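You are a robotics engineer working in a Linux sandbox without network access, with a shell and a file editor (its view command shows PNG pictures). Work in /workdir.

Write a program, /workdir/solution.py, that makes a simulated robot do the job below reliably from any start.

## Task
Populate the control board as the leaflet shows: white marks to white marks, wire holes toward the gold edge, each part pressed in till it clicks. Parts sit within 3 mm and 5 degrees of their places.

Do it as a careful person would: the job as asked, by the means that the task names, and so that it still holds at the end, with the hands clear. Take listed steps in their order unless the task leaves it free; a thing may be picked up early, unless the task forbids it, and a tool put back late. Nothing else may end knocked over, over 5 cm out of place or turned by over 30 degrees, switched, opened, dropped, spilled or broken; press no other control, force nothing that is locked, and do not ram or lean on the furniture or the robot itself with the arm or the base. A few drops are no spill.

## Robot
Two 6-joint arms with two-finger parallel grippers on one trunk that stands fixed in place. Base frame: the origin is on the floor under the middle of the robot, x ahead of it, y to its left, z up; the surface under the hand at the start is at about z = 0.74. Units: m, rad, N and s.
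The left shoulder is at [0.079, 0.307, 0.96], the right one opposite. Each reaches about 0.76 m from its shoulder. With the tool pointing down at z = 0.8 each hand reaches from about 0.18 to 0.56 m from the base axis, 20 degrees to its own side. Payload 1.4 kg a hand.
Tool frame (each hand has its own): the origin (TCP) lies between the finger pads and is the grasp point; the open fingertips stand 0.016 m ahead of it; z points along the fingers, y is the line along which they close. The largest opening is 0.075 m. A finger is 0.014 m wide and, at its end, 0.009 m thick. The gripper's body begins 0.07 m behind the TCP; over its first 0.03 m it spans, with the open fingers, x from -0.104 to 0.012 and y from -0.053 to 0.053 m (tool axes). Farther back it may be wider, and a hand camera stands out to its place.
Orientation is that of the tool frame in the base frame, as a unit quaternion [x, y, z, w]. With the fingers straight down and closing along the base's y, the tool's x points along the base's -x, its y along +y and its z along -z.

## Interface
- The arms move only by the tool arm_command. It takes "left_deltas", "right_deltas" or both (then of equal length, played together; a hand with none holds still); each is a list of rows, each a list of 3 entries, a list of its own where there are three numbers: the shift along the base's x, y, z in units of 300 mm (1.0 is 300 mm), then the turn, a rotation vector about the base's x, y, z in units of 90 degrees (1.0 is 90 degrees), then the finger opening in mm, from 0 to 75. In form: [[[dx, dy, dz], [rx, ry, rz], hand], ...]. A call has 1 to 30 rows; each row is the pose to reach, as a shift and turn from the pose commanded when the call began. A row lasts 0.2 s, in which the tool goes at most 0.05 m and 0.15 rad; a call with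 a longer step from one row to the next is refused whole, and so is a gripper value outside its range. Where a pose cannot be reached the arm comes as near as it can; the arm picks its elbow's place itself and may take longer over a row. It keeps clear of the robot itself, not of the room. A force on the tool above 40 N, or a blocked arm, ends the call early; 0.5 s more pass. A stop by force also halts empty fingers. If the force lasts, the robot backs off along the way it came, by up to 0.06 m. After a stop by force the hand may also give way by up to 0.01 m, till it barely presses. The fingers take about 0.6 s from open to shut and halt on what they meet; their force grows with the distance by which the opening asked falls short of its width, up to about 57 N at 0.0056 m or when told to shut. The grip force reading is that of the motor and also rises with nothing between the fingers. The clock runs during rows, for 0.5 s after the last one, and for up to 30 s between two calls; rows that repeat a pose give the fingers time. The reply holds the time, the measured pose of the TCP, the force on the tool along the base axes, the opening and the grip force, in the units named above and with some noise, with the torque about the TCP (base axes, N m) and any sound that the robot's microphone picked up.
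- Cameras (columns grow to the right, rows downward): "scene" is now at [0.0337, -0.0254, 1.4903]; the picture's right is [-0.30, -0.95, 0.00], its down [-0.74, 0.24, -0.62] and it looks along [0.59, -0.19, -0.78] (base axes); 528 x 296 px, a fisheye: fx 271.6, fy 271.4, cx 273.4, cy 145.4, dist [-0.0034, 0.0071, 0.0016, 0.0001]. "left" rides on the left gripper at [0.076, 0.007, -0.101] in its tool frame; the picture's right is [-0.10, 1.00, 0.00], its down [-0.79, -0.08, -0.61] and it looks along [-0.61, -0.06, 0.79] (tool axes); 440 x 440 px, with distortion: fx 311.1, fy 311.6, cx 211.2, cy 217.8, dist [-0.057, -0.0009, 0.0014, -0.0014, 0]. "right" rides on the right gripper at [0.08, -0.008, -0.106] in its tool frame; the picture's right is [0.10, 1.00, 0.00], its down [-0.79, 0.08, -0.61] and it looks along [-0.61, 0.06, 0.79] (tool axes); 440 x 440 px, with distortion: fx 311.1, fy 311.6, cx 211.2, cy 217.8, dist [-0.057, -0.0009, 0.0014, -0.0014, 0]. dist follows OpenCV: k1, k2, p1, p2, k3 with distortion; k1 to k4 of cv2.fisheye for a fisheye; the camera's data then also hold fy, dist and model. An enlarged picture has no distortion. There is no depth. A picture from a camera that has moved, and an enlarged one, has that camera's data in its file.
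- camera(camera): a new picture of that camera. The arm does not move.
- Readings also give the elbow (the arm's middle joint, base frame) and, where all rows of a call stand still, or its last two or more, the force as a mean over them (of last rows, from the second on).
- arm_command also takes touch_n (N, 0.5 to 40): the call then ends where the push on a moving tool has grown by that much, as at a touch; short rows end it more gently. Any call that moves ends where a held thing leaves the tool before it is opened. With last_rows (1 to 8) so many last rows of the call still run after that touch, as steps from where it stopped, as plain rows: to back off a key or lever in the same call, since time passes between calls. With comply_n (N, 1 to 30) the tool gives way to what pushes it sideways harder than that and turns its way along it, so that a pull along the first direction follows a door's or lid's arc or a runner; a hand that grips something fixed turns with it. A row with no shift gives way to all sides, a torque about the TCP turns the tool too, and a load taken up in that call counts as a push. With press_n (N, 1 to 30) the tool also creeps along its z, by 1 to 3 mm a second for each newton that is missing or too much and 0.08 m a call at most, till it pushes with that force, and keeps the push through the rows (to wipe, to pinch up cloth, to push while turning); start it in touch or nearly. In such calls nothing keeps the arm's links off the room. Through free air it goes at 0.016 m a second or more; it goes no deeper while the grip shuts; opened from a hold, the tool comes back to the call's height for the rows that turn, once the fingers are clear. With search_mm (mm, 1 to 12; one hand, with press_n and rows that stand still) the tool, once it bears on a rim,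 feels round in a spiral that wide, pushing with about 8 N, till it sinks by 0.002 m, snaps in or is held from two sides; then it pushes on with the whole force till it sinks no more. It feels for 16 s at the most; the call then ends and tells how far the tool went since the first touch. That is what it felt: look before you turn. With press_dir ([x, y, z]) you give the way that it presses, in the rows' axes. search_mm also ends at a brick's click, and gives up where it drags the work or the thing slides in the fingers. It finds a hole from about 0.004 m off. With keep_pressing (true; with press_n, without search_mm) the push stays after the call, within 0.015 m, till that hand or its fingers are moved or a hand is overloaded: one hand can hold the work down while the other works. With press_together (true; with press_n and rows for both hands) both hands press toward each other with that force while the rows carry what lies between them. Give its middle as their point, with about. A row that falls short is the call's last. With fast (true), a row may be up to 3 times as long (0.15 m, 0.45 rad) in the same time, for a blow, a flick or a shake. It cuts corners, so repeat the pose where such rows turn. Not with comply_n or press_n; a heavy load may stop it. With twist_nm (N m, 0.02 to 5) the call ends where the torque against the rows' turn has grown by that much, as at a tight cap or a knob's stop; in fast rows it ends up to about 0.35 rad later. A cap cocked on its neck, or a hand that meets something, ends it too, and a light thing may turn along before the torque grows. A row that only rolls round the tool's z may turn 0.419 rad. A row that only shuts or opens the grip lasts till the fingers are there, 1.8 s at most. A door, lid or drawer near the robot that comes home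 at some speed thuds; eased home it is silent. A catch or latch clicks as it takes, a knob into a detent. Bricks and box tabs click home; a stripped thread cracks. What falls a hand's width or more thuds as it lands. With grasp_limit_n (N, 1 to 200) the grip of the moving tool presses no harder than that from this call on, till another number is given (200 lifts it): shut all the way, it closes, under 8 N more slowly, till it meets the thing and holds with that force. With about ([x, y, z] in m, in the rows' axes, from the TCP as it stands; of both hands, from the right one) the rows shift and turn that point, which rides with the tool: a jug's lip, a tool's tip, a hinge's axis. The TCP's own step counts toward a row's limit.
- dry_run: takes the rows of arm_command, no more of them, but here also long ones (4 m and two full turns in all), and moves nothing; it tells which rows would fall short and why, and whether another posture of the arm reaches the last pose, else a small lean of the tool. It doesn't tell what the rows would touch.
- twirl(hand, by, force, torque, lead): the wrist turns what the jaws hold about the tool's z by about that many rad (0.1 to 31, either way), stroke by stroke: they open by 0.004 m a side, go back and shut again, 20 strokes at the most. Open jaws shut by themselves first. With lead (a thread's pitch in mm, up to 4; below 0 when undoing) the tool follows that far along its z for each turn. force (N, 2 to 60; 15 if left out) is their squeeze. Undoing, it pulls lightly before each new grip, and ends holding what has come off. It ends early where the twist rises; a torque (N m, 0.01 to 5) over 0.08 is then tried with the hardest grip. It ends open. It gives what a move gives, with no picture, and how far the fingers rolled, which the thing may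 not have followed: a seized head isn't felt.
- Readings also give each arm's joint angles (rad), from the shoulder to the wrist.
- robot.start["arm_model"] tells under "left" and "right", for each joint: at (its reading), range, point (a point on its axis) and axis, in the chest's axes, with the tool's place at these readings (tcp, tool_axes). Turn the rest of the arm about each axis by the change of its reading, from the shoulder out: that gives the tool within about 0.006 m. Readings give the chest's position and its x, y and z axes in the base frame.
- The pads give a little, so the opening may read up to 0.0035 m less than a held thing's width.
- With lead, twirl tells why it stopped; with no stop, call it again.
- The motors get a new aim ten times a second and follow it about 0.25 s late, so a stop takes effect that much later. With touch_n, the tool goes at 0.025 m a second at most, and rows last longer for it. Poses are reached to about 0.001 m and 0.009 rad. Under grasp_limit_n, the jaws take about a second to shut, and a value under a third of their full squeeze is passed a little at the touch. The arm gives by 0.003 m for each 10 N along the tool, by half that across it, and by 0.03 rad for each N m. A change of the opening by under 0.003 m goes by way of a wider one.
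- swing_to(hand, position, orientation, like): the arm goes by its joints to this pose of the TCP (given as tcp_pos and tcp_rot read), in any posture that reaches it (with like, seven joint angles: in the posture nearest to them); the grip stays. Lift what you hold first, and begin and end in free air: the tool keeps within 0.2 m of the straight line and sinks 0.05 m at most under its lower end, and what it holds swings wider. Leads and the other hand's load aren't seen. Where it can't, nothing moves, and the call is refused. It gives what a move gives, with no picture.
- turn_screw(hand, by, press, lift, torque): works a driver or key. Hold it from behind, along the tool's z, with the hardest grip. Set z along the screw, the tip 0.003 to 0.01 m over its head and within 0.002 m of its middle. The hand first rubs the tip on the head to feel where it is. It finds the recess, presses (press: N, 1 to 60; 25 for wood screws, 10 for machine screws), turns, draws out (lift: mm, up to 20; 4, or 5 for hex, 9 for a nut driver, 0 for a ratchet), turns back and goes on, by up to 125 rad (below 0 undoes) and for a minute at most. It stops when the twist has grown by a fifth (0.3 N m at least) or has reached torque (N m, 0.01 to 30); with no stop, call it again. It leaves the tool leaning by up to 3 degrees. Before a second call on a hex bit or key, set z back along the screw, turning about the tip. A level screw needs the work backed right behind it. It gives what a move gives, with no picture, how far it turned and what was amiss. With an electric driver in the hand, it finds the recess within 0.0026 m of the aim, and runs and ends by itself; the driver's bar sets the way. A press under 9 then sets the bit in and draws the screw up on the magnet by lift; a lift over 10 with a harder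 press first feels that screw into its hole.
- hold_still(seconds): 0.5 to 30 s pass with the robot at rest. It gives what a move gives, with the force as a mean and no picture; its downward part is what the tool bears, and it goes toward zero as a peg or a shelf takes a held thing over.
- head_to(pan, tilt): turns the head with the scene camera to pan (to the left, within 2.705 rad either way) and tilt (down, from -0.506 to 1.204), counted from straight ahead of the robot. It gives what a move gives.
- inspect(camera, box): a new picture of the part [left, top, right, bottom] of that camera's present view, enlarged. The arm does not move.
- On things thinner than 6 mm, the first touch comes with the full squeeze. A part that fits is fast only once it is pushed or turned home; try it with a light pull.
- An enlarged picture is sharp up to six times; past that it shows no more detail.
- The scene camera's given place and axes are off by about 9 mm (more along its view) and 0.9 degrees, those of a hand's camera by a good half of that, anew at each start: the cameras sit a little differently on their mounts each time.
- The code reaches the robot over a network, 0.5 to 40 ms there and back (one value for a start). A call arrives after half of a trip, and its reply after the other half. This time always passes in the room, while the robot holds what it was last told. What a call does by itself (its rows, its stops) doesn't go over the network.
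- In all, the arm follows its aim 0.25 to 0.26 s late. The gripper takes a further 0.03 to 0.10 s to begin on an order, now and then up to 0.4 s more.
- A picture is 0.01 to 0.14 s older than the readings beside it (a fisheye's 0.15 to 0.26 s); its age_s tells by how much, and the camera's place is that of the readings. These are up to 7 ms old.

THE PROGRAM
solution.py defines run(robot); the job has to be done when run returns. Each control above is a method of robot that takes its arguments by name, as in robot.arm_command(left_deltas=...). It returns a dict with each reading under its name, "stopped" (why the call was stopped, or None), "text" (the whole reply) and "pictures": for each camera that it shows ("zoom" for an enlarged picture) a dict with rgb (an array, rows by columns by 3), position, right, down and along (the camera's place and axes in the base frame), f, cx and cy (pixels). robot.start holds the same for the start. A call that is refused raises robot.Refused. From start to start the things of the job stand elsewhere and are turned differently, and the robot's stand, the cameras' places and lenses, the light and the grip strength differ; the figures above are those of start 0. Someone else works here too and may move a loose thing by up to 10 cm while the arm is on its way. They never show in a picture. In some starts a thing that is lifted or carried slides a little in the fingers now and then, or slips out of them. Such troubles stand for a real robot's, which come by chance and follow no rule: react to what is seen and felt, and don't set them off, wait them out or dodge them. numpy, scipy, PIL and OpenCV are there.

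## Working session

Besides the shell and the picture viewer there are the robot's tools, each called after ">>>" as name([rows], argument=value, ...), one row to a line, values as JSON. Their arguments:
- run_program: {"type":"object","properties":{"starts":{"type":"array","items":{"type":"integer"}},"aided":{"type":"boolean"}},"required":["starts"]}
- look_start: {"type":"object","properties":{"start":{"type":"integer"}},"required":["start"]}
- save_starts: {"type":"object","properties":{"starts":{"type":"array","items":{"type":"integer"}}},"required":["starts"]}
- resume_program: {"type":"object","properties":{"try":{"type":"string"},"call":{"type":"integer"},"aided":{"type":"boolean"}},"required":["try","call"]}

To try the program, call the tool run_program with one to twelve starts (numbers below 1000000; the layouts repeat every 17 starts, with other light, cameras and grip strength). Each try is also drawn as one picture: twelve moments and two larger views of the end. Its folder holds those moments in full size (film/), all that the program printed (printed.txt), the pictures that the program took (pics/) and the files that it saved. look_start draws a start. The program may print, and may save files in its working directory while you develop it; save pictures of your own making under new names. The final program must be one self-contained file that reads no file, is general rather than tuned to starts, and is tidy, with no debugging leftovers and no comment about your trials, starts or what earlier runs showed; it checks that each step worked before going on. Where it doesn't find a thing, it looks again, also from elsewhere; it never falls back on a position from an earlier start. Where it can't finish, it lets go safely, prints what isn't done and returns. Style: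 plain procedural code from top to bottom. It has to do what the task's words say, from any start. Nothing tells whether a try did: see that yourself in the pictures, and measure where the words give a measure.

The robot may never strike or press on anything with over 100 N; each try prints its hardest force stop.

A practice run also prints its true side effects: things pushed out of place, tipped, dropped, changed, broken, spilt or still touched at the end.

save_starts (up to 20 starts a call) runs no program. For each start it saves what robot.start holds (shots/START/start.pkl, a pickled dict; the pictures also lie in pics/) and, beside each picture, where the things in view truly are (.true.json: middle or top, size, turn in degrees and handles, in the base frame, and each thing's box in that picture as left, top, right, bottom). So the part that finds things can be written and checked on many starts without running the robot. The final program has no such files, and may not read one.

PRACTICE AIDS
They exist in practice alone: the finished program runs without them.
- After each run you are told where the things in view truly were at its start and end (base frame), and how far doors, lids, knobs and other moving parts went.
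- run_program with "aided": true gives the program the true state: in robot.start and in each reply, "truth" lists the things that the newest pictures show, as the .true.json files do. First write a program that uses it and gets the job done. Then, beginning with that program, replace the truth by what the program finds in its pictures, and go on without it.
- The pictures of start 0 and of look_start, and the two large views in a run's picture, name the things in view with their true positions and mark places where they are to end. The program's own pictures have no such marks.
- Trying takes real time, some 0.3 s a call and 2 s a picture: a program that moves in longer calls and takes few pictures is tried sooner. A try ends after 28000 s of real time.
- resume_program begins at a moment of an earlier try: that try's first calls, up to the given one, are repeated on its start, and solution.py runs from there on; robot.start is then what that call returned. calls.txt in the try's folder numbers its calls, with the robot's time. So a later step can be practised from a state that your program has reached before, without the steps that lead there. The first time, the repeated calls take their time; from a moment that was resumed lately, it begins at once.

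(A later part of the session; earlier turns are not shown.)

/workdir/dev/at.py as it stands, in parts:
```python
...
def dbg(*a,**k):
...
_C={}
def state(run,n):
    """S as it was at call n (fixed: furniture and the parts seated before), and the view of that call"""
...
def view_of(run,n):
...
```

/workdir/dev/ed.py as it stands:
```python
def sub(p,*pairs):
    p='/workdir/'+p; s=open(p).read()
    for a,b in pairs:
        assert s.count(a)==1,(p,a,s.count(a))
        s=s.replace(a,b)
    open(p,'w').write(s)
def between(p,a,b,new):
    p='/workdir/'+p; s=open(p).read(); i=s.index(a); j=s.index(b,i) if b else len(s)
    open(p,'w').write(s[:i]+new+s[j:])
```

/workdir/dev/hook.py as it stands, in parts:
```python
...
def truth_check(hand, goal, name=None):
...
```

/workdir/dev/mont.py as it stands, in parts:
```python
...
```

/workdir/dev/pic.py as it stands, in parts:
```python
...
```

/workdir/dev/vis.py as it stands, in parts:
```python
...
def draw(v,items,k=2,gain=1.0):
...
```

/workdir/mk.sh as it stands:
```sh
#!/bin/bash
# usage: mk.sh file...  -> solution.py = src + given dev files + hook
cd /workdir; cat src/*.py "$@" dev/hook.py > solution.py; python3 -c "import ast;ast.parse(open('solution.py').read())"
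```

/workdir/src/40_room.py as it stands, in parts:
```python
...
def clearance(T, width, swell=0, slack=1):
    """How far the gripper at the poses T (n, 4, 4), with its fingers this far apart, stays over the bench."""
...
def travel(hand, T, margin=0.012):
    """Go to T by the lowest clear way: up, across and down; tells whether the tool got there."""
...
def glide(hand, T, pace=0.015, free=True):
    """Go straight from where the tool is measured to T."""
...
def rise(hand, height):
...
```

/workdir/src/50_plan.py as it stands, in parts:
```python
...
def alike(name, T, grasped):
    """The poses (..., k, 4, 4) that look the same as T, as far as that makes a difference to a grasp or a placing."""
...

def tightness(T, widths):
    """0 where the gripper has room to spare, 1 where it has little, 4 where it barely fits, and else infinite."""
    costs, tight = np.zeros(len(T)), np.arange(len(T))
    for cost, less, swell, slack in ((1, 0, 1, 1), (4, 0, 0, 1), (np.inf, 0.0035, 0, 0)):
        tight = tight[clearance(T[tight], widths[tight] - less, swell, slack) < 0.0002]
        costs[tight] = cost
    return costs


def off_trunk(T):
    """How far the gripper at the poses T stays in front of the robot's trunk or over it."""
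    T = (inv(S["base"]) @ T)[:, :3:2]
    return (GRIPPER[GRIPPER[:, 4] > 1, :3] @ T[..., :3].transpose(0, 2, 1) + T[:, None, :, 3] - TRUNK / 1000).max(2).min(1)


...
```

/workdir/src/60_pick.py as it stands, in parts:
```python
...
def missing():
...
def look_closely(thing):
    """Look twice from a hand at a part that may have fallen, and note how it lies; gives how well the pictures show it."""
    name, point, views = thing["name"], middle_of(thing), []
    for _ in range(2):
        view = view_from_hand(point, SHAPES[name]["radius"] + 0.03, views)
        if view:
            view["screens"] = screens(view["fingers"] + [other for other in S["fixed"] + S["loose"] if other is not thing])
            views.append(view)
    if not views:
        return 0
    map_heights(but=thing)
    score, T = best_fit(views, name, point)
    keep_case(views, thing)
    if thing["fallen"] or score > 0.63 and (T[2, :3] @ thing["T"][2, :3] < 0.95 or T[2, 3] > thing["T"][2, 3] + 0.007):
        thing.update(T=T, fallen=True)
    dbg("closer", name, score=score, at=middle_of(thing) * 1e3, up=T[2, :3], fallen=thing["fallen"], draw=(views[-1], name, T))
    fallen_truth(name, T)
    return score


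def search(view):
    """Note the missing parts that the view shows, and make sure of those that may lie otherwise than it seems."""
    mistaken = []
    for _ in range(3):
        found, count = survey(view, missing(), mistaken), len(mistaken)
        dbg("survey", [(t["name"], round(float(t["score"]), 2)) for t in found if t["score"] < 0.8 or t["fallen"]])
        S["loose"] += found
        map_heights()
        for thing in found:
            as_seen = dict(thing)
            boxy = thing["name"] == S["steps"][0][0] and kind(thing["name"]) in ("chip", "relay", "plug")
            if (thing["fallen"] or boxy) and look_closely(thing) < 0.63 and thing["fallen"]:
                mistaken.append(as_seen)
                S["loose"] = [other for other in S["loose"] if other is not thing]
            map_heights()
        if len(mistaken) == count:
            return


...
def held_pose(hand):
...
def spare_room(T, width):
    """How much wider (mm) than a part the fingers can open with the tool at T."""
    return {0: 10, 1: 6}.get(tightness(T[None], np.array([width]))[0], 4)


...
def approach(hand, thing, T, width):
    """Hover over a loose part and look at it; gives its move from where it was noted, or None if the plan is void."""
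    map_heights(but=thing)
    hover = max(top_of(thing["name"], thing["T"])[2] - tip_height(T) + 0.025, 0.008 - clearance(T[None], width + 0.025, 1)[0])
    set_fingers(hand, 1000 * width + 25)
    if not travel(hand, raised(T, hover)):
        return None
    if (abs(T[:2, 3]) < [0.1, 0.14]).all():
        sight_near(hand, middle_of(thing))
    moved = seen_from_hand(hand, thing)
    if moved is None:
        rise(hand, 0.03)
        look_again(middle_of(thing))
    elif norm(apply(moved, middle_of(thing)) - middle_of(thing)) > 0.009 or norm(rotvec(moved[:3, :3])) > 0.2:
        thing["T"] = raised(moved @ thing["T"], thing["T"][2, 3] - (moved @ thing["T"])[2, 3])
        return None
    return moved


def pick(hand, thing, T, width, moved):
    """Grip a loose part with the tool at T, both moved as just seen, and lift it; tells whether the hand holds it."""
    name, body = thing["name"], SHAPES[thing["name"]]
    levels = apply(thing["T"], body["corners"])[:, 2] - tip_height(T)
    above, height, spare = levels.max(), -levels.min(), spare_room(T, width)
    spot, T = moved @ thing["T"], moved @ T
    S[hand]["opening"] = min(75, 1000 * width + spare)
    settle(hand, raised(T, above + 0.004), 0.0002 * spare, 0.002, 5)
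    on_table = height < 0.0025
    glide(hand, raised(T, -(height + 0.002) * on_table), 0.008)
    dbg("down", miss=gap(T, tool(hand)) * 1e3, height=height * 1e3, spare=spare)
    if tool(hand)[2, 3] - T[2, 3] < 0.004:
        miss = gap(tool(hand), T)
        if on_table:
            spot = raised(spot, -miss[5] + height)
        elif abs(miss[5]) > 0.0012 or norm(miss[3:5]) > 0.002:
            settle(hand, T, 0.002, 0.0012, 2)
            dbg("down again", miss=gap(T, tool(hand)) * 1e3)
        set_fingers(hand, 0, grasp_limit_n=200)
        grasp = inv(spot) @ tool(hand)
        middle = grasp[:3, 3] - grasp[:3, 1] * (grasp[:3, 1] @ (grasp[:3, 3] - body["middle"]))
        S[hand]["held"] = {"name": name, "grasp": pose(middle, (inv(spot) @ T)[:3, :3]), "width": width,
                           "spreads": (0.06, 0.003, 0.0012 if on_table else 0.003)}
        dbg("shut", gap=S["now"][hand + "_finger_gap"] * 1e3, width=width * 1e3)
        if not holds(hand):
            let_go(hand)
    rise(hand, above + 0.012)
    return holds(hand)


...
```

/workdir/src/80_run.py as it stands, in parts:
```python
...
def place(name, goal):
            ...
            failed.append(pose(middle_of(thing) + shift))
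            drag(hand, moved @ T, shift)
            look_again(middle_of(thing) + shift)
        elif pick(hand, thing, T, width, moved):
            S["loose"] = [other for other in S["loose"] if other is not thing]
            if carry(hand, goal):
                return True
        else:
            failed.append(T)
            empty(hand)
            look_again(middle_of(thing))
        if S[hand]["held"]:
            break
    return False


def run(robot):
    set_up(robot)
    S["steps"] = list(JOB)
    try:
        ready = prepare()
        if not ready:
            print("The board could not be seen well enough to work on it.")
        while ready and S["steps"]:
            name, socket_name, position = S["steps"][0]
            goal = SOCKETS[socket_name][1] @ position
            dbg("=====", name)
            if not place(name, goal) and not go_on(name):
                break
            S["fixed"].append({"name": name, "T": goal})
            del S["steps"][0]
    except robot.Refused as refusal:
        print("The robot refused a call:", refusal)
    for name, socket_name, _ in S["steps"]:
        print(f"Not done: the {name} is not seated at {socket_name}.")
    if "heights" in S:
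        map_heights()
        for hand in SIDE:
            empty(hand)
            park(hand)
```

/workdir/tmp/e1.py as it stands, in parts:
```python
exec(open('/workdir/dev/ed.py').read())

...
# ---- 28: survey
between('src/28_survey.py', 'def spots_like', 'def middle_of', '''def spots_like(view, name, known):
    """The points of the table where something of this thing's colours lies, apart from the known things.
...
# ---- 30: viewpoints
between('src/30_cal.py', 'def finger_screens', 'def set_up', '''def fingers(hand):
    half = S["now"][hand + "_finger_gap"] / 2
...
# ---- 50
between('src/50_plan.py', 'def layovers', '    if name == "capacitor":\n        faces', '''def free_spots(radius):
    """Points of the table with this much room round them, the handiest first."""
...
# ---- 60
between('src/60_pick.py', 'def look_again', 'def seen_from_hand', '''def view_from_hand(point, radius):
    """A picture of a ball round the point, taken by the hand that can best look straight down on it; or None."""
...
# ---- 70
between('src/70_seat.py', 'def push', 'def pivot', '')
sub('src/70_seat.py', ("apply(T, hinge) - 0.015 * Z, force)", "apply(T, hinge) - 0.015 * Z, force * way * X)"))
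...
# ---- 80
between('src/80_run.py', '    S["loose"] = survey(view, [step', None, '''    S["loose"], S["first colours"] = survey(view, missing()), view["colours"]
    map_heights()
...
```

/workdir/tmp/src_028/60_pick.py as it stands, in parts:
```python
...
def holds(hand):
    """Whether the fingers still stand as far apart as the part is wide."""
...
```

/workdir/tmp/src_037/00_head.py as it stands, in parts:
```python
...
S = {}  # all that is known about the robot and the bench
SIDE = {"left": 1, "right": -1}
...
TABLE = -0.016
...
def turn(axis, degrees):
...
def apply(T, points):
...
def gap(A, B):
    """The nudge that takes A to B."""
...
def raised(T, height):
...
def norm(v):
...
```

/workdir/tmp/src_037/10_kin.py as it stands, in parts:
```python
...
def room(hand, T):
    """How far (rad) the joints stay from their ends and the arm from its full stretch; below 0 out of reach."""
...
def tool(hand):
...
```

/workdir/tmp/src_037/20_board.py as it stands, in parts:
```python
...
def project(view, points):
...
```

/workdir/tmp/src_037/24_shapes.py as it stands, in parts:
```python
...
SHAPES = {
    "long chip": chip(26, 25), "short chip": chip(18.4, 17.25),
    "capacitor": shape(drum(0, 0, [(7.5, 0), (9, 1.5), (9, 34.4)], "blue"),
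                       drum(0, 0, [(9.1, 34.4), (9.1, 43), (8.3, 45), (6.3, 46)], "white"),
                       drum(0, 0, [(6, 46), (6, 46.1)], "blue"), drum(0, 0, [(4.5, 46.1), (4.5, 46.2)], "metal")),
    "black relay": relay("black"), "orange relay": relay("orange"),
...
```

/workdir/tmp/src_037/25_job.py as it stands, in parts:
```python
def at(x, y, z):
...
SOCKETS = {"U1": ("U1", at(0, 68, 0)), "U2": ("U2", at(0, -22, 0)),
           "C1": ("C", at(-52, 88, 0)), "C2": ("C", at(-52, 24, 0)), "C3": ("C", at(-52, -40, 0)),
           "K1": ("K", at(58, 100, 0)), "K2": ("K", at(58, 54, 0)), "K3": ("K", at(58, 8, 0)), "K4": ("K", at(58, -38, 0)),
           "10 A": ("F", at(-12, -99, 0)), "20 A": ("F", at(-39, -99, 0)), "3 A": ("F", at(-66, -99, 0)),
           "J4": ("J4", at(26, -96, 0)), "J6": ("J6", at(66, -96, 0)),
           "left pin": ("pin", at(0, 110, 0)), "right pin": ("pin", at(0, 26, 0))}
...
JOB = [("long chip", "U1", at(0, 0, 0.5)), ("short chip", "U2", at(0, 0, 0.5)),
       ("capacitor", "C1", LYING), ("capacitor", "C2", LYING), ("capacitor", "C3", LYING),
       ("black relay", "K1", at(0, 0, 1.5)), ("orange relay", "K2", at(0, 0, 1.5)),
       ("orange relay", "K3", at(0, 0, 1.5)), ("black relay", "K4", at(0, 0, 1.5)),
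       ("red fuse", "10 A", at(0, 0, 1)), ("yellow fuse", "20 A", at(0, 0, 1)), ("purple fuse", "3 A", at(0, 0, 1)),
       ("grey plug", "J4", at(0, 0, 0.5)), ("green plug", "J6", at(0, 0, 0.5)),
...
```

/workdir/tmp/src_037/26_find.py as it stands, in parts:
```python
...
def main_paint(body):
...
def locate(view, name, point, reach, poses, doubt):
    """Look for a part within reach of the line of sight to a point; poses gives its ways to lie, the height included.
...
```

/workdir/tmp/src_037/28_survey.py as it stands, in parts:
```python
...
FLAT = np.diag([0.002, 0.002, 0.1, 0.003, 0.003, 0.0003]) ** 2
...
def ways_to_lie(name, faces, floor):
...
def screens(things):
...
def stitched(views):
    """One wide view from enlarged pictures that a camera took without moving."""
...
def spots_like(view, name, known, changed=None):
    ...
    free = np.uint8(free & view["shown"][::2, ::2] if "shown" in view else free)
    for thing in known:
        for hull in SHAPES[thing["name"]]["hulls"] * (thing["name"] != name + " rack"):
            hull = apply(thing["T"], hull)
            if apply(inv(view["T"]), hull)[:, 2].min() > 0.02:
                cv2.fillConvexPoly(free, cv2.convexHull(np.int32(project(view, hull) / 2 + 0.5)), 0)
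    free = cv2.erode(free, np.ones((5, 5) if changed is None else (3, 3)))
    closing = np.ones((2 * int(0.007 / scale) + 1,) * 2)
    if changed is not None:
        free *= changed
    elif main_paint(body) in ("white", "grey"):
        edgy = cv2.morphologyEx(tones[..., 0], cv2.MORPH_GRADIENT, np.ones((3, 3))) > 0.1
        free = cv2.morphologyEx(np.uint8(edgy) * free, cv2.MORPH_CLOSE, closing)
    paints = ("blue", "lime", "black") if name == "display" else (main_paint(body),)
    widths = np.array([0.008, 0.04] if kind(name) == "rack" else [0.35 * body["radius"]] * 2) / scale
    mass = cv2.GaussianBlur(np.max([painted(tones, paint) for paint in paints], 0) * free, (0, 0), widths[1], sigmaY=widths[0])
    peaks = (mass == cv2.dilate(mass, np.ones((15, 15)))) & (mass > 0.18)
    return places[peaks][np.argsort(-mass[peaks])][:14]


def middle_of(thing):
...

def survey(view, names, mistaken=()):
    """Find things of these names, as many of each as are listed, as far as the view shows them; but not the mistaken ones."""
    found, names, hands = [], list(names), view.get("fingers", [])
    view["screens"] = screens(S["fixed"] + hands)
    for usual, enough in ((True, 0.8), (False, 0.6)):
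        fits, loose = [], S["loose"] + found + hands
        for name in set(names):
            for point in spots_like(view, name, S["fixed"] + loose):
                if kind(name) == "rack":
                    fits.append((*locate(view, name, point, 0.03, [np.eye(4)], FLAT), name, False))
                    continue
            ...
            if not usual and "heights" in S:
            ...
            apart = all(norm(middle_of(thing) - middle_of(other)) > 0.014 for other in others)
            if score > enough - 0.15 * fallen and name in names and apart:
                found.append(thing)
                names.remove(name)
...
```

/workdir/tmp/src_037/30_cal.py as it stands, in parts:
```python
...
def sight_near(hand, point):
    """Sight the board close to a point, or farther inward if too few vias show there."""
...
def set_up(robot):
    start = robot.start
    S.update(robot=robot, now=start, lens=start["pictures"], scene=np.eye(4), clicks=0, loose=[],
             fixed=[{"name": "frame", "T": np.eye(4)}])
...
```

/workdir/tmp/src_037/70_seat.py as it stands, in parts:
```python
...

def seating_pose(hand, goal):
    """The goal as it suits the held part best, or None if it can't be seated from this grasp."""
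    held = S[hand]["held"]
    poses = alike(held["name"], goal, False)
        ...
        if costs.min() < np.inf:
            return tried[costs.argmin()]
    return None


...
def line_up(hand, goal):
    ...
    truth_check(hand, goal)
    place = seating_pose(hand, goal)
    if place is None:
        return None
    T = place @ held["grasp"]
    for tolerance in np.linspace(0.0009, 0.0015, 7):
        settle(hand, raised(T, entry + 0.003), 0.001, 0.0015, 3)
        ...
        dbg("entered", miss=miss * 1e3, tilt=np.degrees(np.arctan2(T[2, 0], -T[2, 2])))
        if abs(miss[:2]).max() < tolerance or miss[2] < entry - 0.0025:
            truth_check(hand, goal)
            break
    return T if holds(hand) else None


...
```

```bash
cd /workdir; python3 dev/tr.py 039_start76 143 149 | cut -c1-200; python3 dev/tr.py 039_start76 234 238 | cut -c1-200; python3 dev/pic.py 4 400 039_start76 d141 d165 d171 d189 d234 d866 d886 d922
```

```text
143 arm_ left 5 tcp [-104.  196.    2.] z [ 0.08  0.15 -0.99] x [-0.49 -0.85 -0.17] q [-0.07  0.56  2.06  0.44  1.73  0.95] F [-1.6, 0.3, 1.5] 0.0278  
144 arm_ left 3 tcp [-97. 199.   6.] z [ 0.1   0.16 -0.98] x [-0.48 -0.86 -0.18] q [-0.08  0.55  2.05  0.44  1.74  0.96] F [0.3, 0.5, -1.2] 0.0278  
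145 arm_ left 3 tcp [-104.  196.    2.] z [ 0.09  0.15 -0.98] x [-0.49 -0.85 -0.17] q [-0.07  0.55  2.08  0.43  1.73  0.96] F [0.6, 1.0, 0.5] 0.0278  
146 arm_ left 1 tcp [-103.  195.    3.] z [ 0.09  0.15 -0.98] x [-0.49 -0.85 -0.17] q [-0.07  0.55  2.07  0.43  1.73  0.96] F [-0.8, 0.5, 0.9] 0.0167  
147 arm_ left 5 tcp [-102.  195.   27.] z [ 0.09  0.15 -0.99] x [-0.49 -0.85 -0.17] q [-0.07  0.49  2.05  0.52  1.73  0.96] F [-0.1, -0.1, -1.3] 0.0167  
148 dry_run
149 arm_ left 8 tcp [-103.  191.   20.] z [ 0.    0.16 -0.99] x [-0.05 -0.99 -0.16] q [-0.07  0.51  2.05  0.58  1.75  1.43] F [0.1, 0.6, -0.3] 0.0 stopped in row 8 (left hand): the held t 
234 inspect
235 arm_ right 4 tcp [  40. -346.   53.] z [ 0.01  0.64 -0.77] x [0.01 0.77 0.64] q [-0.14  1.14  1.04  1.13  0.86  1.41] F [3.5, -0.3, -0.5] 0.0282  
236 arm_ right 7 tcp [  40. -347.   28.] z [ 0.01  0.65 -0.76] x [0.01 0.76 0.65] q [-0.14  1.19  1.04  1.07  0.85  1.41] F [0.1, -0.2, 2.7] 0.0282  
237 arm_ right 7 tcp [  41. -347.   66.] z [ 0.01  0.65 -0.76] x [0.01 0.76 0.65] q [-0.14  1.13  1.01  1.17  0.85  1.41] F [4.8, -1.0, -0.7] 0.0282  
238 arm_ right 22 tcp [-366. -695.  240.] z [ 0.02 -0.04 -1.  ] x [-0.26  0.97 -0.05] q [-1.28  0.17  1.57  1.41  1.56  0.03] F [1.3, -1.7, 0.9] 0.0282  
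```

View /workdir/tmp/a.png

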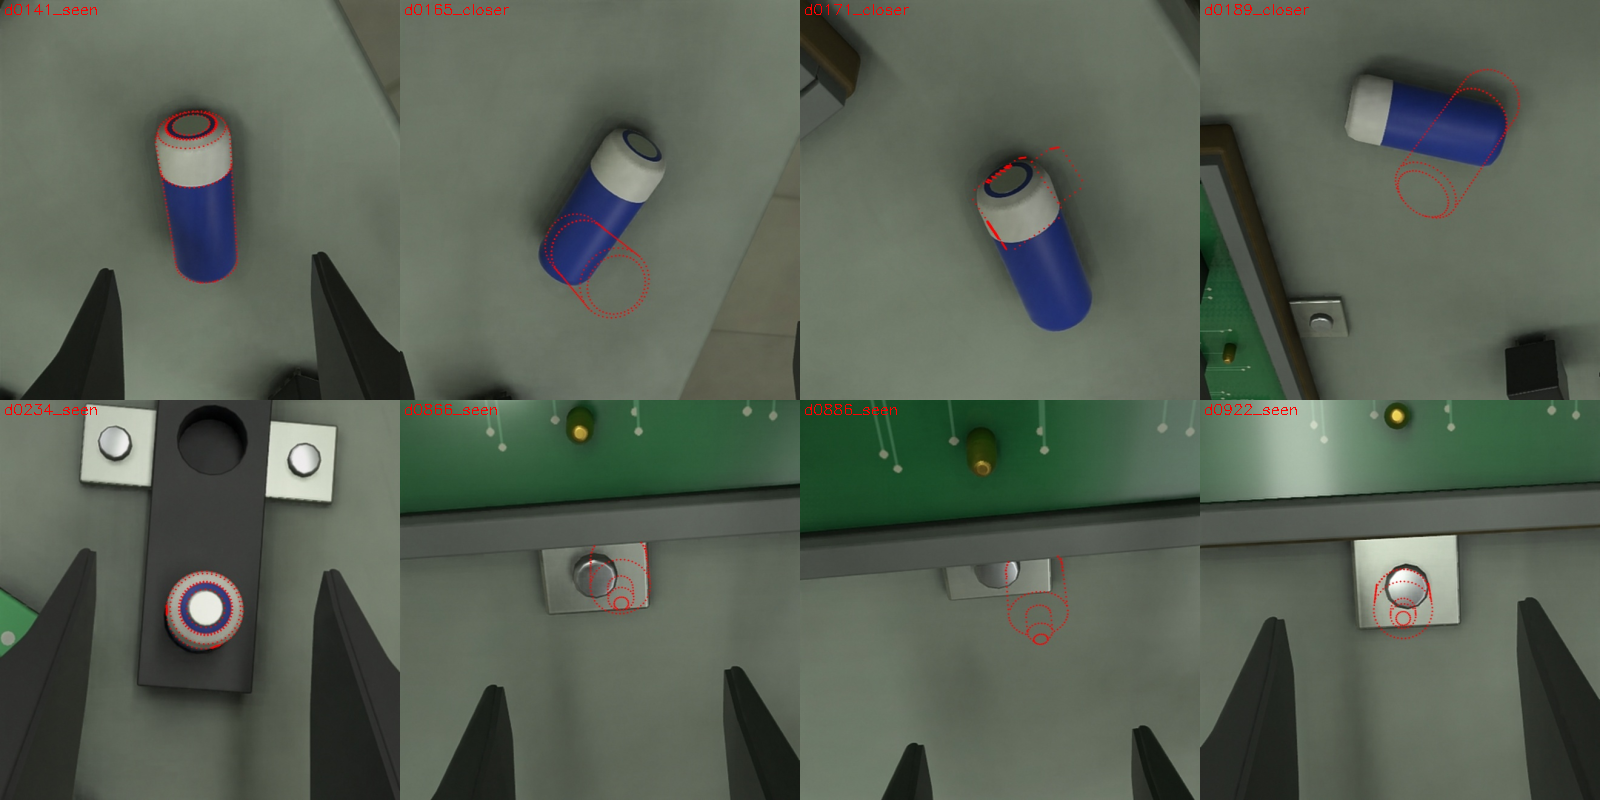

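```bash
cd /workdir; awk '$1>=234 && $1<=238' runs/039_start76/dbg.txt | cut -c1-140; awk '$1>=141 && $1<=148' runs/039_start76/dbg.txt | cut -c1-140; for s in 64 65 69 70 71 73 75; do echo "# $s"; awk '/===== capacitor/{p=1;print ""} /===== black/{exit} p&&/choice/{printf "%s %s %s %s | ",$1,$3,$4,$5} p&&/layover/{printf "LAY "} p&&/ grasp /{printf "G "} p&&/set down/{printf "(%s) ",$4}' runs/039_start$s/dbg.txt | grep "LAY.*LAY"; done
```

```text
234 seen capacitor score=0.86 shift=[-0.1 -3.2 -0.6] yaw=0
236 down miss=[10.8 -1.  -0.9 -0.  -0.6  8. ] height=15.87 spare=10
141 seen capacitor score=0.89 shift=[ 0.8  1.  -2.6] yaw=0.18
143 down miss=[-0.9  9.  -4.3 -2.3 -0.6 -1.5] height=6.10 spare=10
145 down again miss=[-0.3 -2.2 -2.4 -2.  -1.  -1.5]
146 shut gap=16.70 width=18.00
# 64
200 right cost=3.87 tilt=35.00 | (cost=5.12) LAY 213 right cost=1.25 tilt=-10.00 | (cost=4.27) LAY 226 right cost=1.25 tilt=-10.00 | G 
# 65
196 right cost=3.87 tilt=35.00 | (cost=5.12) LAY 211 right cost=1.25 tilt=-10.00 | G (cost=4.27) LAY 227 right cost=1.25 tilt=-10.00 | G 
248 right cost=3.87 tilt=35.00 | (cost=5.12) LAY 264 right cost=1.25 tilt=-10.00 | (cost=4.27) LAY 279 right cost=1.25 tilt=-10.00 | G 
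# 69
183 right cost=3.87 tilt=35.00 | (cost=5.12) LAY 198 right cost=1.25 tilt=-10.00 | G (cost=4.27) LAY 214 right cost=1.25 tilt=-10.00 | G 
# 70
110 right cost=3.87 tilt=35.00 | (cost=4.91) LAY 125 right cost=1.27 tilt=-25.00 | (cost=4.39) LAY 138 right cost=1.25 tilt=-10.00 | G 
188 right cost=3.87 tilt=34.99 | (cost=4.91) LAY 203 right cost=1.27 tilt=-25.00 | (cost=4.39) LAY 217 right cost=1.25 tilt=-10.00 | G 
# 71
158 right cost=3.87 tilt=35.00 | (cost=5.12) LAY 176 right cost=1.25 tilt=-10.00 | G (cost=4.27) LAY 193 right cost=1.25 tilt=-10.00 | G 
# 73
148 right cost=3.87 tilt=35.00 | (cost=5.12) LAY 162 right cost=1.25 tilt=-10.00 | G (cost=4.28) LAY 184 right cost=1.25 tilt=-10.00 | G 
205 right cost=3.87 tilt=35.00 | (cost=5.12) LAY 220 right cost=1.25 tilt=-10.00 | (cost=4.27) LAY 233 right cost=1.25 tilt=-10.00 | G 
# 75
201 right cost=3.87 tilt=35.00 | (cost=4.91) LAY 218 right cost=1.27 tilt=-25.00 | (cost=4.39) LAY 233 right cost=1.25 tilt=-10.00 | G 
```

```bash
cd /workdir; cat > tmp/x.py <<'E'
exec(open('/workdir/dev/at.py').read())
np.set_printoptions(precision=1,suppress=True,linewidth=200)
for run,n0 in (('039_start64',213),('039_start64',226),('039_start65',211),('039_start65',264),('039_start70',125),('039_start73',162),('039_start75',218),('039_start76',138)):
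    state(run,n0); D=_C[run][2]
    n=[int(l[0]) for l in D if int(l[0])>n0 and l[1]=='shut'][0]+1
    state(run,n); h=[h for h in SIDE if S[h]['held']][0]; held=S[h]['held']; name,s,p=S['steps'][0]; goal=SOCKETS[s][1]@p
    g=held['grasp']; poses=alike(name,goal,False)@turn(Z,-np.degrees(np.arctan2(g[1,1],g[0,1])))
    T=poses@g; ok=(abs(T[:,2,1])<0.2)&(T[:,2,2]<-0.5); T=T[ok]
    print(run,n,s,'grasp',g[:3,3]*1e3,'tcp-goal',(T[0,:3,3]-SOCKETS[s][1][:3,3])*1e3,'x',T[0,:3,0],'room',room(h,T)*100,'clear',[ (clearance(T,0.018-a,b,c)*1e3) for a,b,c in ((0,1,1),(0,0,1),(0.0035,0,0))],'trunk',off_trunk(T)*1e3, [' '.join(l[2:9]) for l in D if n0<int(l[0])<=n and l[1]=='down'][-1])
E
OMP_NUM_THREADS=1 python3 tmp/x.py
```

```text
039_start64 220 C3 grasp [ 0.  11.8 29.4] tcp-goal [ 0.  -6.4 22.8] x [ 0.  -1.  -0.2] room [43.] clear [array([-8.6]), array([-4.1]), array([-4.1])] trunk [128.] miss=[ 0.3 -1.2 -1. -0.3 -1.3 -0.2]
039_start64 233 C3 grasp [ 0.1 12.9 28.1] tcp-goal [ 0.1 -5.1 23.9] x [-0.  -1.  -0.2] room [42.5] clear [array([-7.5]), array([0.2]), array([0.5])] trunk [128.1] miss=[-3.8 6.5 5.7 -1.5 0.7 -0.5] height=6.10
039_start65 218 C2 grasp [-0.  12.1 28.1] tcp-goal [-0.  -5.1 23.1] x [ 0.  -1.  -0.2] room [47.] clear [array([-8.3]), array([-0.7]), array([-0.4])] trunk [119.4] miss=[-1.7 1.9 -3.3 -1.3 -0.2 -0.4] height=6.10
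039_start65 273 C3 grasp [ 0.  11.  30.3] tcp-goal [ 0.  -7.3 22. ] x [-0.  -1.  -0.2] room [36.8] clear [array([-9.4]), array([-9.4]), array([-9.4])] trunk [119.5] again miss=[ 0.7 10.4 -6.4 -3.3 -1.
039_start70 132 C1 grasp [ 0.   8.  31.6] tcp-goal [ 0.  -8.6 19. ] x [ 0.  -0.9 -0.4] room [56.2] clear [array([-12.8]), array([-4.6]), array([-4.5])] trunk [119.8] miss=[-13. 10.7 0.2 -1.5 -2.9 0.6] height=2.10
039_start73 175 C2 grasp [-0.  14.8 22.6] tcp-goal [-0.   0.4 25.8] x [-0.  -1.  -0.2] room [33.2] clear [array([-3.2]), array([-0.5]), array([-0.4])] trunk [133.8] again miss=[ -3.4 -10.8 -1.9 3.2 -1.4
039_start75 225 C2 grasp [-0.   8.3 30.6] tcp-goal [-0.  -7.6 19.3] x [-0.  -0.9 -0.4] room [57.] clear [array([-8.3]), array([-4.3]), array([-4.2])] trunk [169.6] miss=[-0.9 0.7 -0.6 -1.8 0.1 1.2] height=2.10
039_start76 147 C1 grasp [-0. 12. 30.] tcp-goal [-0. -7. 23.] x [ 0.  -1.  -0.2] room [26.9] clear [array([-8.4]), array([-8.4]), array([-8.4])] trunk [235.7] again miss=[-0.3 -2.2 -2.4 -2. -1. -1.5]
```

```bash
cd /workdir; awk '$1>=848 && $1<=863' runs/039_start76/dbg.txt | cut -c1-140; cat > tmp/x.py <<'E'
exec(open('/workdir/dev/at.py').read())
run='039_start76'; state(run,858); L=_C[run][0]['log']
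vs=[view_of(run,n) for n in range(849,859) if L[n-1]['name']=='inspect']
v=stitched(vs); p=project(v,np.array([[0,0.03,0.]]))[0].astype(int)
im=v['rgb'][p[1]-150:p[1]+150,p[0]-220:p[0]+220,::-1]
cv2.imwrite('tmp/a.png',cv2.resize(im,None,fx=2.5,fy=2.5,interpolation=cv2.INTER_CUBIC))
E
python3 tmp/x.py
```

```text
848 left clicked=False
848 LOST
858    fallen spacer score=0.45 share=1.00 at=[109.3 404.4  -5.9]
858    fallen spacer score=0.51 share=0.41 at=[ -48.5 -339.6   -4.2]
858    fallen spacer score=0.49 share=0.13 at=[-57.  351.7  -5.9]
858    fallen spacer score=0.45 share=0.96 at=[144.5  -9.  -10.4]
858    fallen spacer score=0.45 share=0.04 at=[ -23.6 -401.9   -6.3]
858    fallen spacer score=0.43 share=0.28 at=[-98.2 248.7  -6.3]
858 survey []
862 survey [('spacer', 0.74)]
862 elsewhere at=[-70. 140. -16.] missing=[]
863 choice left cost=0.00 tilt=-0.00 width=12.00 at=[ -0.4 149.2  -1.6]
```

View /workdir/tmp/a.png

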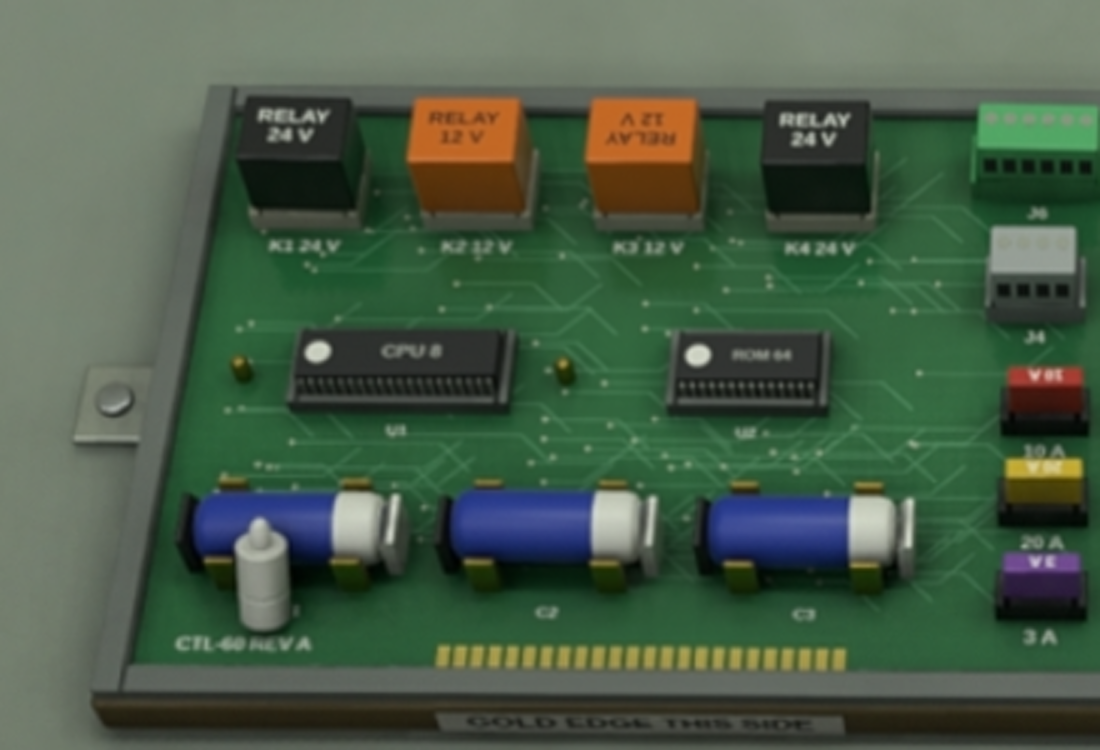

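```bash
cd /workdir; cat > tmp/e.py <<'E'
exec(open('/workdir/dev/ed.py').read())
sub('src/28_survey.py',
('''    if changed is not None:
        free *= changed
    elif main_paint(body) in ("white", "grey"):
''','''    if changed is not None:
        free *= changed
    if main_paint(body) in ("white", "grey"):
'''),
('''def survey(view, names, mistaken=()):''','''def covers(thing, point):
    """Whether the thing stands at the point or right beside it, as seen from above."""
    outlines = [cv2.convexHull(np.float32(apply(thing["T"], hull)[:, :2])) for hull in SHAPES[thing["name"]]["hulls"]]
    return any(cv2.pointPolygonTest(corners, point[:2].tolist(), True) > -0.002 for corners in outlines)


def misses_at(thing):
    """How often a hand has looked for such a thing in vain where this one seems to be."""
    return sum(other["name"] == thing["name"] and norm((middle_of(other) - middle_of(thing))[:2]) < 0.01 for other in S["misses"])


def survey(view, names, mistaken=()):'''),
('''            if score > enough - 0.15 * fallen and name in names and apart:
''','''            beside = S["loose"] + found + [other for other in S["fixed"] if not fallen and other["name"] != name + " rack"]
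            score -= 0.15 * any(covers(other, middle_of(thing)) for other in beside) + min(0.1 * misses_at(thing), 0.25)
            if score > enough - 0.15 * fallen and name in names and apart:
'''))
sub('src/30_cal.py',('clicks=0, loose=[],','clicks=0, loose=[], misses=[],'))
sub('src/60_pick.py',
('''            if (thing["fallen"] or boxy) and look_closely(thing) < 0.63 and thing["fallen"]:
''','''            doubtful = thing["fallen"] or misses_at(thing) > 0
            if (doubtful or boxy) and look_closely(thing) < 0.63 and doubtful:
'''),
('''    if moved is None:
        rise(hand, 0.03)
''','''    if moved is None:
        S["misses"].append(thing)
        rise(hand, 0.03)
'''),
('''    glide(hand, raised(T, -(height + 0.002) * on_table), 0.008)
    dbg("down", miss=gap(T, tool(hand)) * 1e3, height=height * 1e3, spare=spare)
''','''    for _ in range(2):
        if tool(hand)[2, 3] - T[2, 3] > 0.0035:
            glide(hand, raised(T, -(height + 0.002) * on_table), 0.008)
            dbg("down", miss=gap(T, tool(hand)) * 1e3, height=height * 1e3, spare=spare)
'''),
('''    return {0: 10, 1: 6}.get(tightness(T[None], np.array([width]))[0], 4)
''','''    cost = tightness(T[None], np.array([width]))[0]
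    return 10 if cost == 0 else 6 if cost < 2 else 4
'''))
sub('src/80_run.py',
('''            failed.append(T)
''','''            failed.append(T)
            S["misses"].append(thing)
'''))
between('src/50_plan.py','def tightness(','def off_trunk','''def tightness(T, widths):
    """0 where the gripper has room to spare, up to 2 where it has little, 4 where it barely fits, and else infinite."""
    costs, tight = np.zeros(len(T)), np.arange(len(T))
    for cost, less, swell, slack, errors in ((1, 0, 1, 1, [0]), (1.8, 0, 0, 1, [-0.0025, 0.0025]), (4, 0, 0, 1, [0]), (np.inf, 0.0035, 0, 0, [0])):
        aside = np.zeros_like(T[tight])
        aside[:, :2, 3] = T[tight, :2, 0]
        tight = tight[np.min([clearance(T[tight] + error * aside, widths[tight] - less, swell, slack) for error in errors], 0) < 0.0002]
        costs[tight] = cost
    return costs


''')
sub('src/70_seat.py',
('''def seating_pose(hand, goal):
    """The goal as it suits the held part best, or None if it can't be seated from this grasp."""
''','''def seating_pose(hand, goal, turning=0):
    """The goal as it suits the held part best, or None if it can't be seated from this grasp; turning costs so much per rad."""
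'''),
('''            return tried[costs.argmin()]
''','''            return tried[np.argmin(costs + [turning * norm(gap(held_pose(hand), T)[:3]) for T in tried])]
'''),
('''    place = seating_pose(hand, goal)
    if place is None:
        return None
    T = place @ held["grasp"]
''','''    place = seating_pose(hand, goal, 3)
    if place is None:
        return None
    T = place @ held["grasp"]
    if norm(gap(tool(hand), T)[:3]) > 0.5 and not (travel(hand, raised(T, entry + 0.008)) and sight_near(hand, middle)):
        return None
'''),
('''        if abs(miss[:2]).max() < tolerance or miss[2] < entry - 0.0025:
            truth_check(hand, goal)
            break
    return T if holds(hand) else None
''','''        if not tolerance < abs(miss[:2]).max() < 0.015 or miss[2] < entry - 0.0025:
            truth_check(hand, goal)
            break
    return T if holds(hand) and norm(miss[:2]) < 0.006 else None
'''))
E
python3 tmp/e.py; cat > dev/sv3.py <<'E'
import sys,time
exec(open('/workdir/dev/at.py').read())
def head_survey(run,n):
    state(run,n); L=_C[run][0]['log']; S['misses']=[]
    ns=[k for k in range(n-10,n+1) if L[k-1]['name']=='inspect' and L[k-1]['args']['camera']=='scene'][-8:]
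    v=stitched([view_of(run,k) for k in ns]); t=time.time()
    for f in survey(v,missing()): print('  ',f['name'],'%.2f'%f['score'],f['fallen'],np.round(middle_of(f)*1e3),np.round(f['T'][2,:3],1))
    print('time',time.time()-t)
if __name__=='__main__':
    for n in sys.argv[2:]: head_survey(sys.argv[1],int(n))
E
OMP_NUM_THREADS=1 python3 dev/sv3.py 039_start76 858 159 | cut -c1-130
```

```text
   fallen spacer {'score': np.float64(0.82), 'share': np.float64(1.0), 'at': array([-66.53,  92.42,  16.35])}
   fallen spacer {'score': np.float64(0.71), 'share': np.float64(0.47), 'at': array([  64.04, -281.65,   -1.92])}
   fallen spacer {'score': np.float64(0.5), 'share': np.float64(0.12), 'at': array([  70.15, -260.35,  -10.21])}
   fallen spacer {'score': np.float64(0.45), 'share': np.float64(0.0), 'at': array([  52.95, -360.33,   -9.91])}
   display 0.89 False [ 59. 295. -11.] [-0. -0.  1.]
   spacer 0.86 False [  61. -183.   -2.] [-0. -0.  1.]
   spacer 0.77 True [-67.  92.  16.] [-0.4  0.1  0.9]
time 9.027536153793335
   fallen capacitor {'score': np.float64(0.84), 'share': np.float64(1.0), 'at': array([-97.44, 194.83,  -6.41])}
   fallen grey plug {'score': np.float64(0.76), 'share': np.float64(0.98), 'at': array([-106.07,  179.53,   -4.56])}
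   fallen grey plug {'score': np.float64(0.78), 'share': np.float64(0.34), 'at': array([  30.06, -214.41,   13.77])}
   orange relay 0.92 False [-25. 339.  -1.] [ 0. -0.  1.]
   yellow fuse 0.91 False [ 138. -360.  -13.] [-1.  0.  0.]
   orange relay 0.91 False [101. 397.  -1.] [ 0. -0.  1.]
   purple fuse 0.90 False [139. -64. -13.] [-1.  0. -0.]
   black relay 0.90 False [-74. 300.  -1.] [ 0. -0.  1.]
   display 0.89 False [ 59. 295. -11.] [-0. -0.  1.]
   black relay 0.89 False [ 28. 236.  -1.] [ 0. -0.  1.]
   capacitor 0.88 False [  40. -331.   11.] [0. 0. 1.]
   capacitor 0.87 False [  40. -281.   11.] [0. 0. 1.]
   red fuse 0.87 False [  95. -232.  -13.] [-1. -0. -0.]
   spacer 0.86 False [  61. -183.   -2.] [-0.  0.  1.]
   spacer 0.83 False [-117. -175.   -2.] [-0. -0.  1.]
   green plug 0.80 False [ -16. -335.   -5.] [-0.  0.  1.]
   capacitor 0.79 True [-97. 195.  -6.] [0.4 0.9 0.1]
   grey plug 0.71 True [-106.  180.   -5.] [0.3 0.9 0.2]
time 43.29803419113159
```

```bash
cd /workdir; cat > tmp/e.py <<'E'
exec(open('/workdir/dev/ed.py').read())
between('src/28_survey.py','''            others = found + [other''','''    return found
''','''            middle = middle_of(thing)
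            if (any(norm(middle - middle_of(other)) < 0.014 for other in found + [other for other in mistaken if other["name"] == name])
                    or any(covers(other, middle) for other in S["loose"] + found)):
                continue
            furniture = not fallen and any(covers(other, middle) for other in S["fixed"] if other["name"] != name + " rack")
            if score - 0.15 * furniture - min(0.1 * misses_at(thing), 0.25) > enough - 0.15 * fallen and name in names:
                found.append(thing)
                names.remove(name)
''')
E
python3 tmp/e.py; OMP_NUM_THREADS=1 python3 dev/sv3.py 039_start76 159 | cut -c1-130 | tail -4; cat > dev/sv4.py <<'E'
import sys
__name__='x'
exec(open('/workdir/dev/sv3.py').read())
def dbg(*a,**k): pass
for run in sorted(glob.glob('/workdir/runs/'+sys.argv[1])):
    run=os.path.basename(run); state(run,14); L=_C[run][0]['log']; S['misses']=[]; S.pop('heights')
    ns=[e['n'] for e in L[:20] if e['name']=='inspect' and e['args']['camera']=='scene'][-8:]
    v=stitched([view_of(run,k) for k in ns]); S['fixed']=[t for t in S['fixed'] if 'rack' not in t['name']]
    S['fixed']+=survey(v,["capacitor rack", "fuse rack"]); S['steps']=list(JOB)
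    F=survey(v,missing()); S['loose']=F
    print(run,len(S['fixed']),len(F),missing(),[(f['name'],round(float(f['score']),2)) for f in F if f['score']<0.8],flush=True)
E
(OMP_NUM_THREADS=1 timeout 560 python3 dev/sv4.py '039_start6*' > tmp/o1 2>&1 &  OMP_NUM_THREADS=1 timeout 560 python3 dev/sv4.py '038_start[56][014569]' > tmp/o2 2>&1; wait); cat tmp/o1 tmp/o2
```

```text
   green plug 0.80 False [ -16. -335.   -5.] [-0.  0.  1.]
   capacitor 0.79 True [-97. 195.  -6.] [0.4 0.9 0.1]
   grey plug 0.69 False [   6. -397.   -8.] [ 1.  0. -0.]
time 43.745866775512695
039_start63 4 17 [] [('green plug', 0.73)]
039_start64 4 17 [] []
039_start65 4 17 [] [('black relay', 0.73)]
039_start66 4 17 [] [('green plug', 0.76)]
039_start67 4 17 [] [('green plug', 0.79)]
039_start69 4 17 [] []
038_start51 4 17 [] [('black relay', 0.74)]
038_start54 4 17 [] [('green plug', 0.77)]
038_start55 4 17 [] []
038_start56 4 17 [] []
038_start59 4 17 [] [('green plug', 0.8), ('grey plug', 0.68)]
038_start60 4 17 [] []
038_start61 4 17 [] []
```

```bash
cd /workdir; awk '$1>=718 && $1<=759' runs/039_start76/dbg.txt | grep -vE "board|   fallen|pressed|eased|down" | cut -c1-140; cat > tmp/x.py <<'E'
exec(open('/workdir/dev/at.py').read())
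out=[]
for run,pt,name in (('038_start59',[0.003,-0.389,-0.005],'grey plug'),('039_start63',[0.138,-0.352,-0.005],'green plug'),('039_start65',[-0.114,0.07,0],'black relay'),('038_start51',[-0.117,0.081,0],'black relay')):
    state(run,14); L=_C[run][0]['log']
    ns=[e['n'] for e in L[:20] if e['name']=='inspect' and e['args']['camera']=='scene'][-8:]
    v=stitched([view_of(run,k) for k in ns]); v['screens']=screens(S['fixed'])
    sc,T=locate(v,name,np.array(pt),0.018,ways_to_lie(name,[0],TABLE),FLAT); print(sc,middle_of({'name':name,'T':T})*1e3)
    p=project(v,np.array([pt]))[0].astype(int)
    im=draw(v,[(SHAPES[name],T)],4)
    out.append(im[4*(p[1]-45):4*(p[1]+45),4*(p[0]-45):4*(p[0]+45)])
cv2.imwrite('tmp/a.png',np.hstack(out))
E
python3 tmp/x.py
```

```text
718 left clicked=True
718 ===== grey plug
719 drag left after=6.47 cost=0.00 shift=[-22.6   8.2   0. ] climb=0.00
722 seen grey plug score=0.45 shift=[ 12.1 -16.2  -0. ] yaw=0.00
732 survey [('green plug', 0.79), ('grey plug', 0.69)]
738 closer grey plug score=0.88 at=[   2.8 -389.9   -4.9] up=[ 0.  -0.2  1. ] fallen=False
739 choice right cost=1.05 tilt=-29.99 width=22.30 at=[   2.8 -389.9   -4.9]
742 seen grey plug score=0.91 shift=[-0.3  1.5 -0.9] yaw=-1.04
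745 shut gap=20.80 width=22.30
749 grasp score=0.85 change=[-0.9 -4.6  2.3  0.2 -0.1 -0.2]
754 entered miss=[-0.3  0.8  6.2] tilt=-29.74
756       ! snap None []
759 left clicked=True
759 ===== green plug
0.6716262895545858 [   3.2219 -389.3226   -4.9232]
0.7268503160796406 [ 138.1925 -352.6116   -4.9168]
0.7275393832581583 [-113.8116   69.3344   -1.2759]
0.7315035653986761 [-117.7958   81.1383   -1.2551]
```

View /workdir/tmp/a.png

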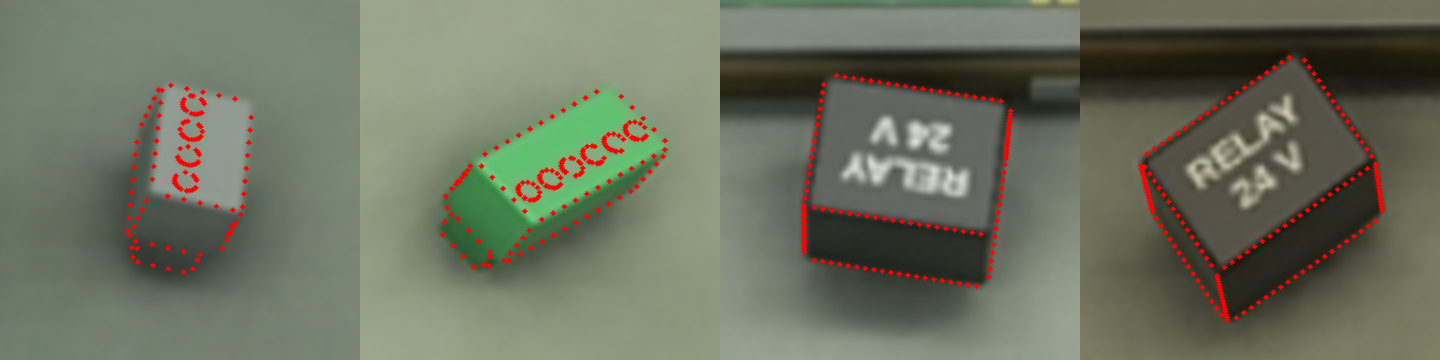

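```bash
cd /workdir; sed -i 's/    except robot.Refused as refusal:/    except (robot.Refused, ValueError) as trouble_met:/; s/        print("The robot refused a call:", refusal)/        print("The work had to stop:", trouble_met)\n        dbg("CRASH", traceback.format_exc().replace("\\n", " | "))/' src/80_run.py; sed -i 's/trouble_met/reason/g' src/80_run.py; tail -14 src/80_run.py; ./mk.sh
```

```text
            if not place(name, goal) and not go_on(name):
                break
            S["fixed"].append({"name": name, "T": goal})
            del S["steps"][0]
    except (robot.Refused, ValueError) as reason:
        print("The work had to stop:", reason)
        dbg("CRASH", traceback.format_exc().replace("\n", " | "))
    for name, socket_name, _ in S["steps"]:
        print(f"Not done: the {name} is not seated at {socket_name}.")
    if "heights" in S:
        map_heights()
        for hand in SIDE:
            empty(hand)
            park(hand)
```

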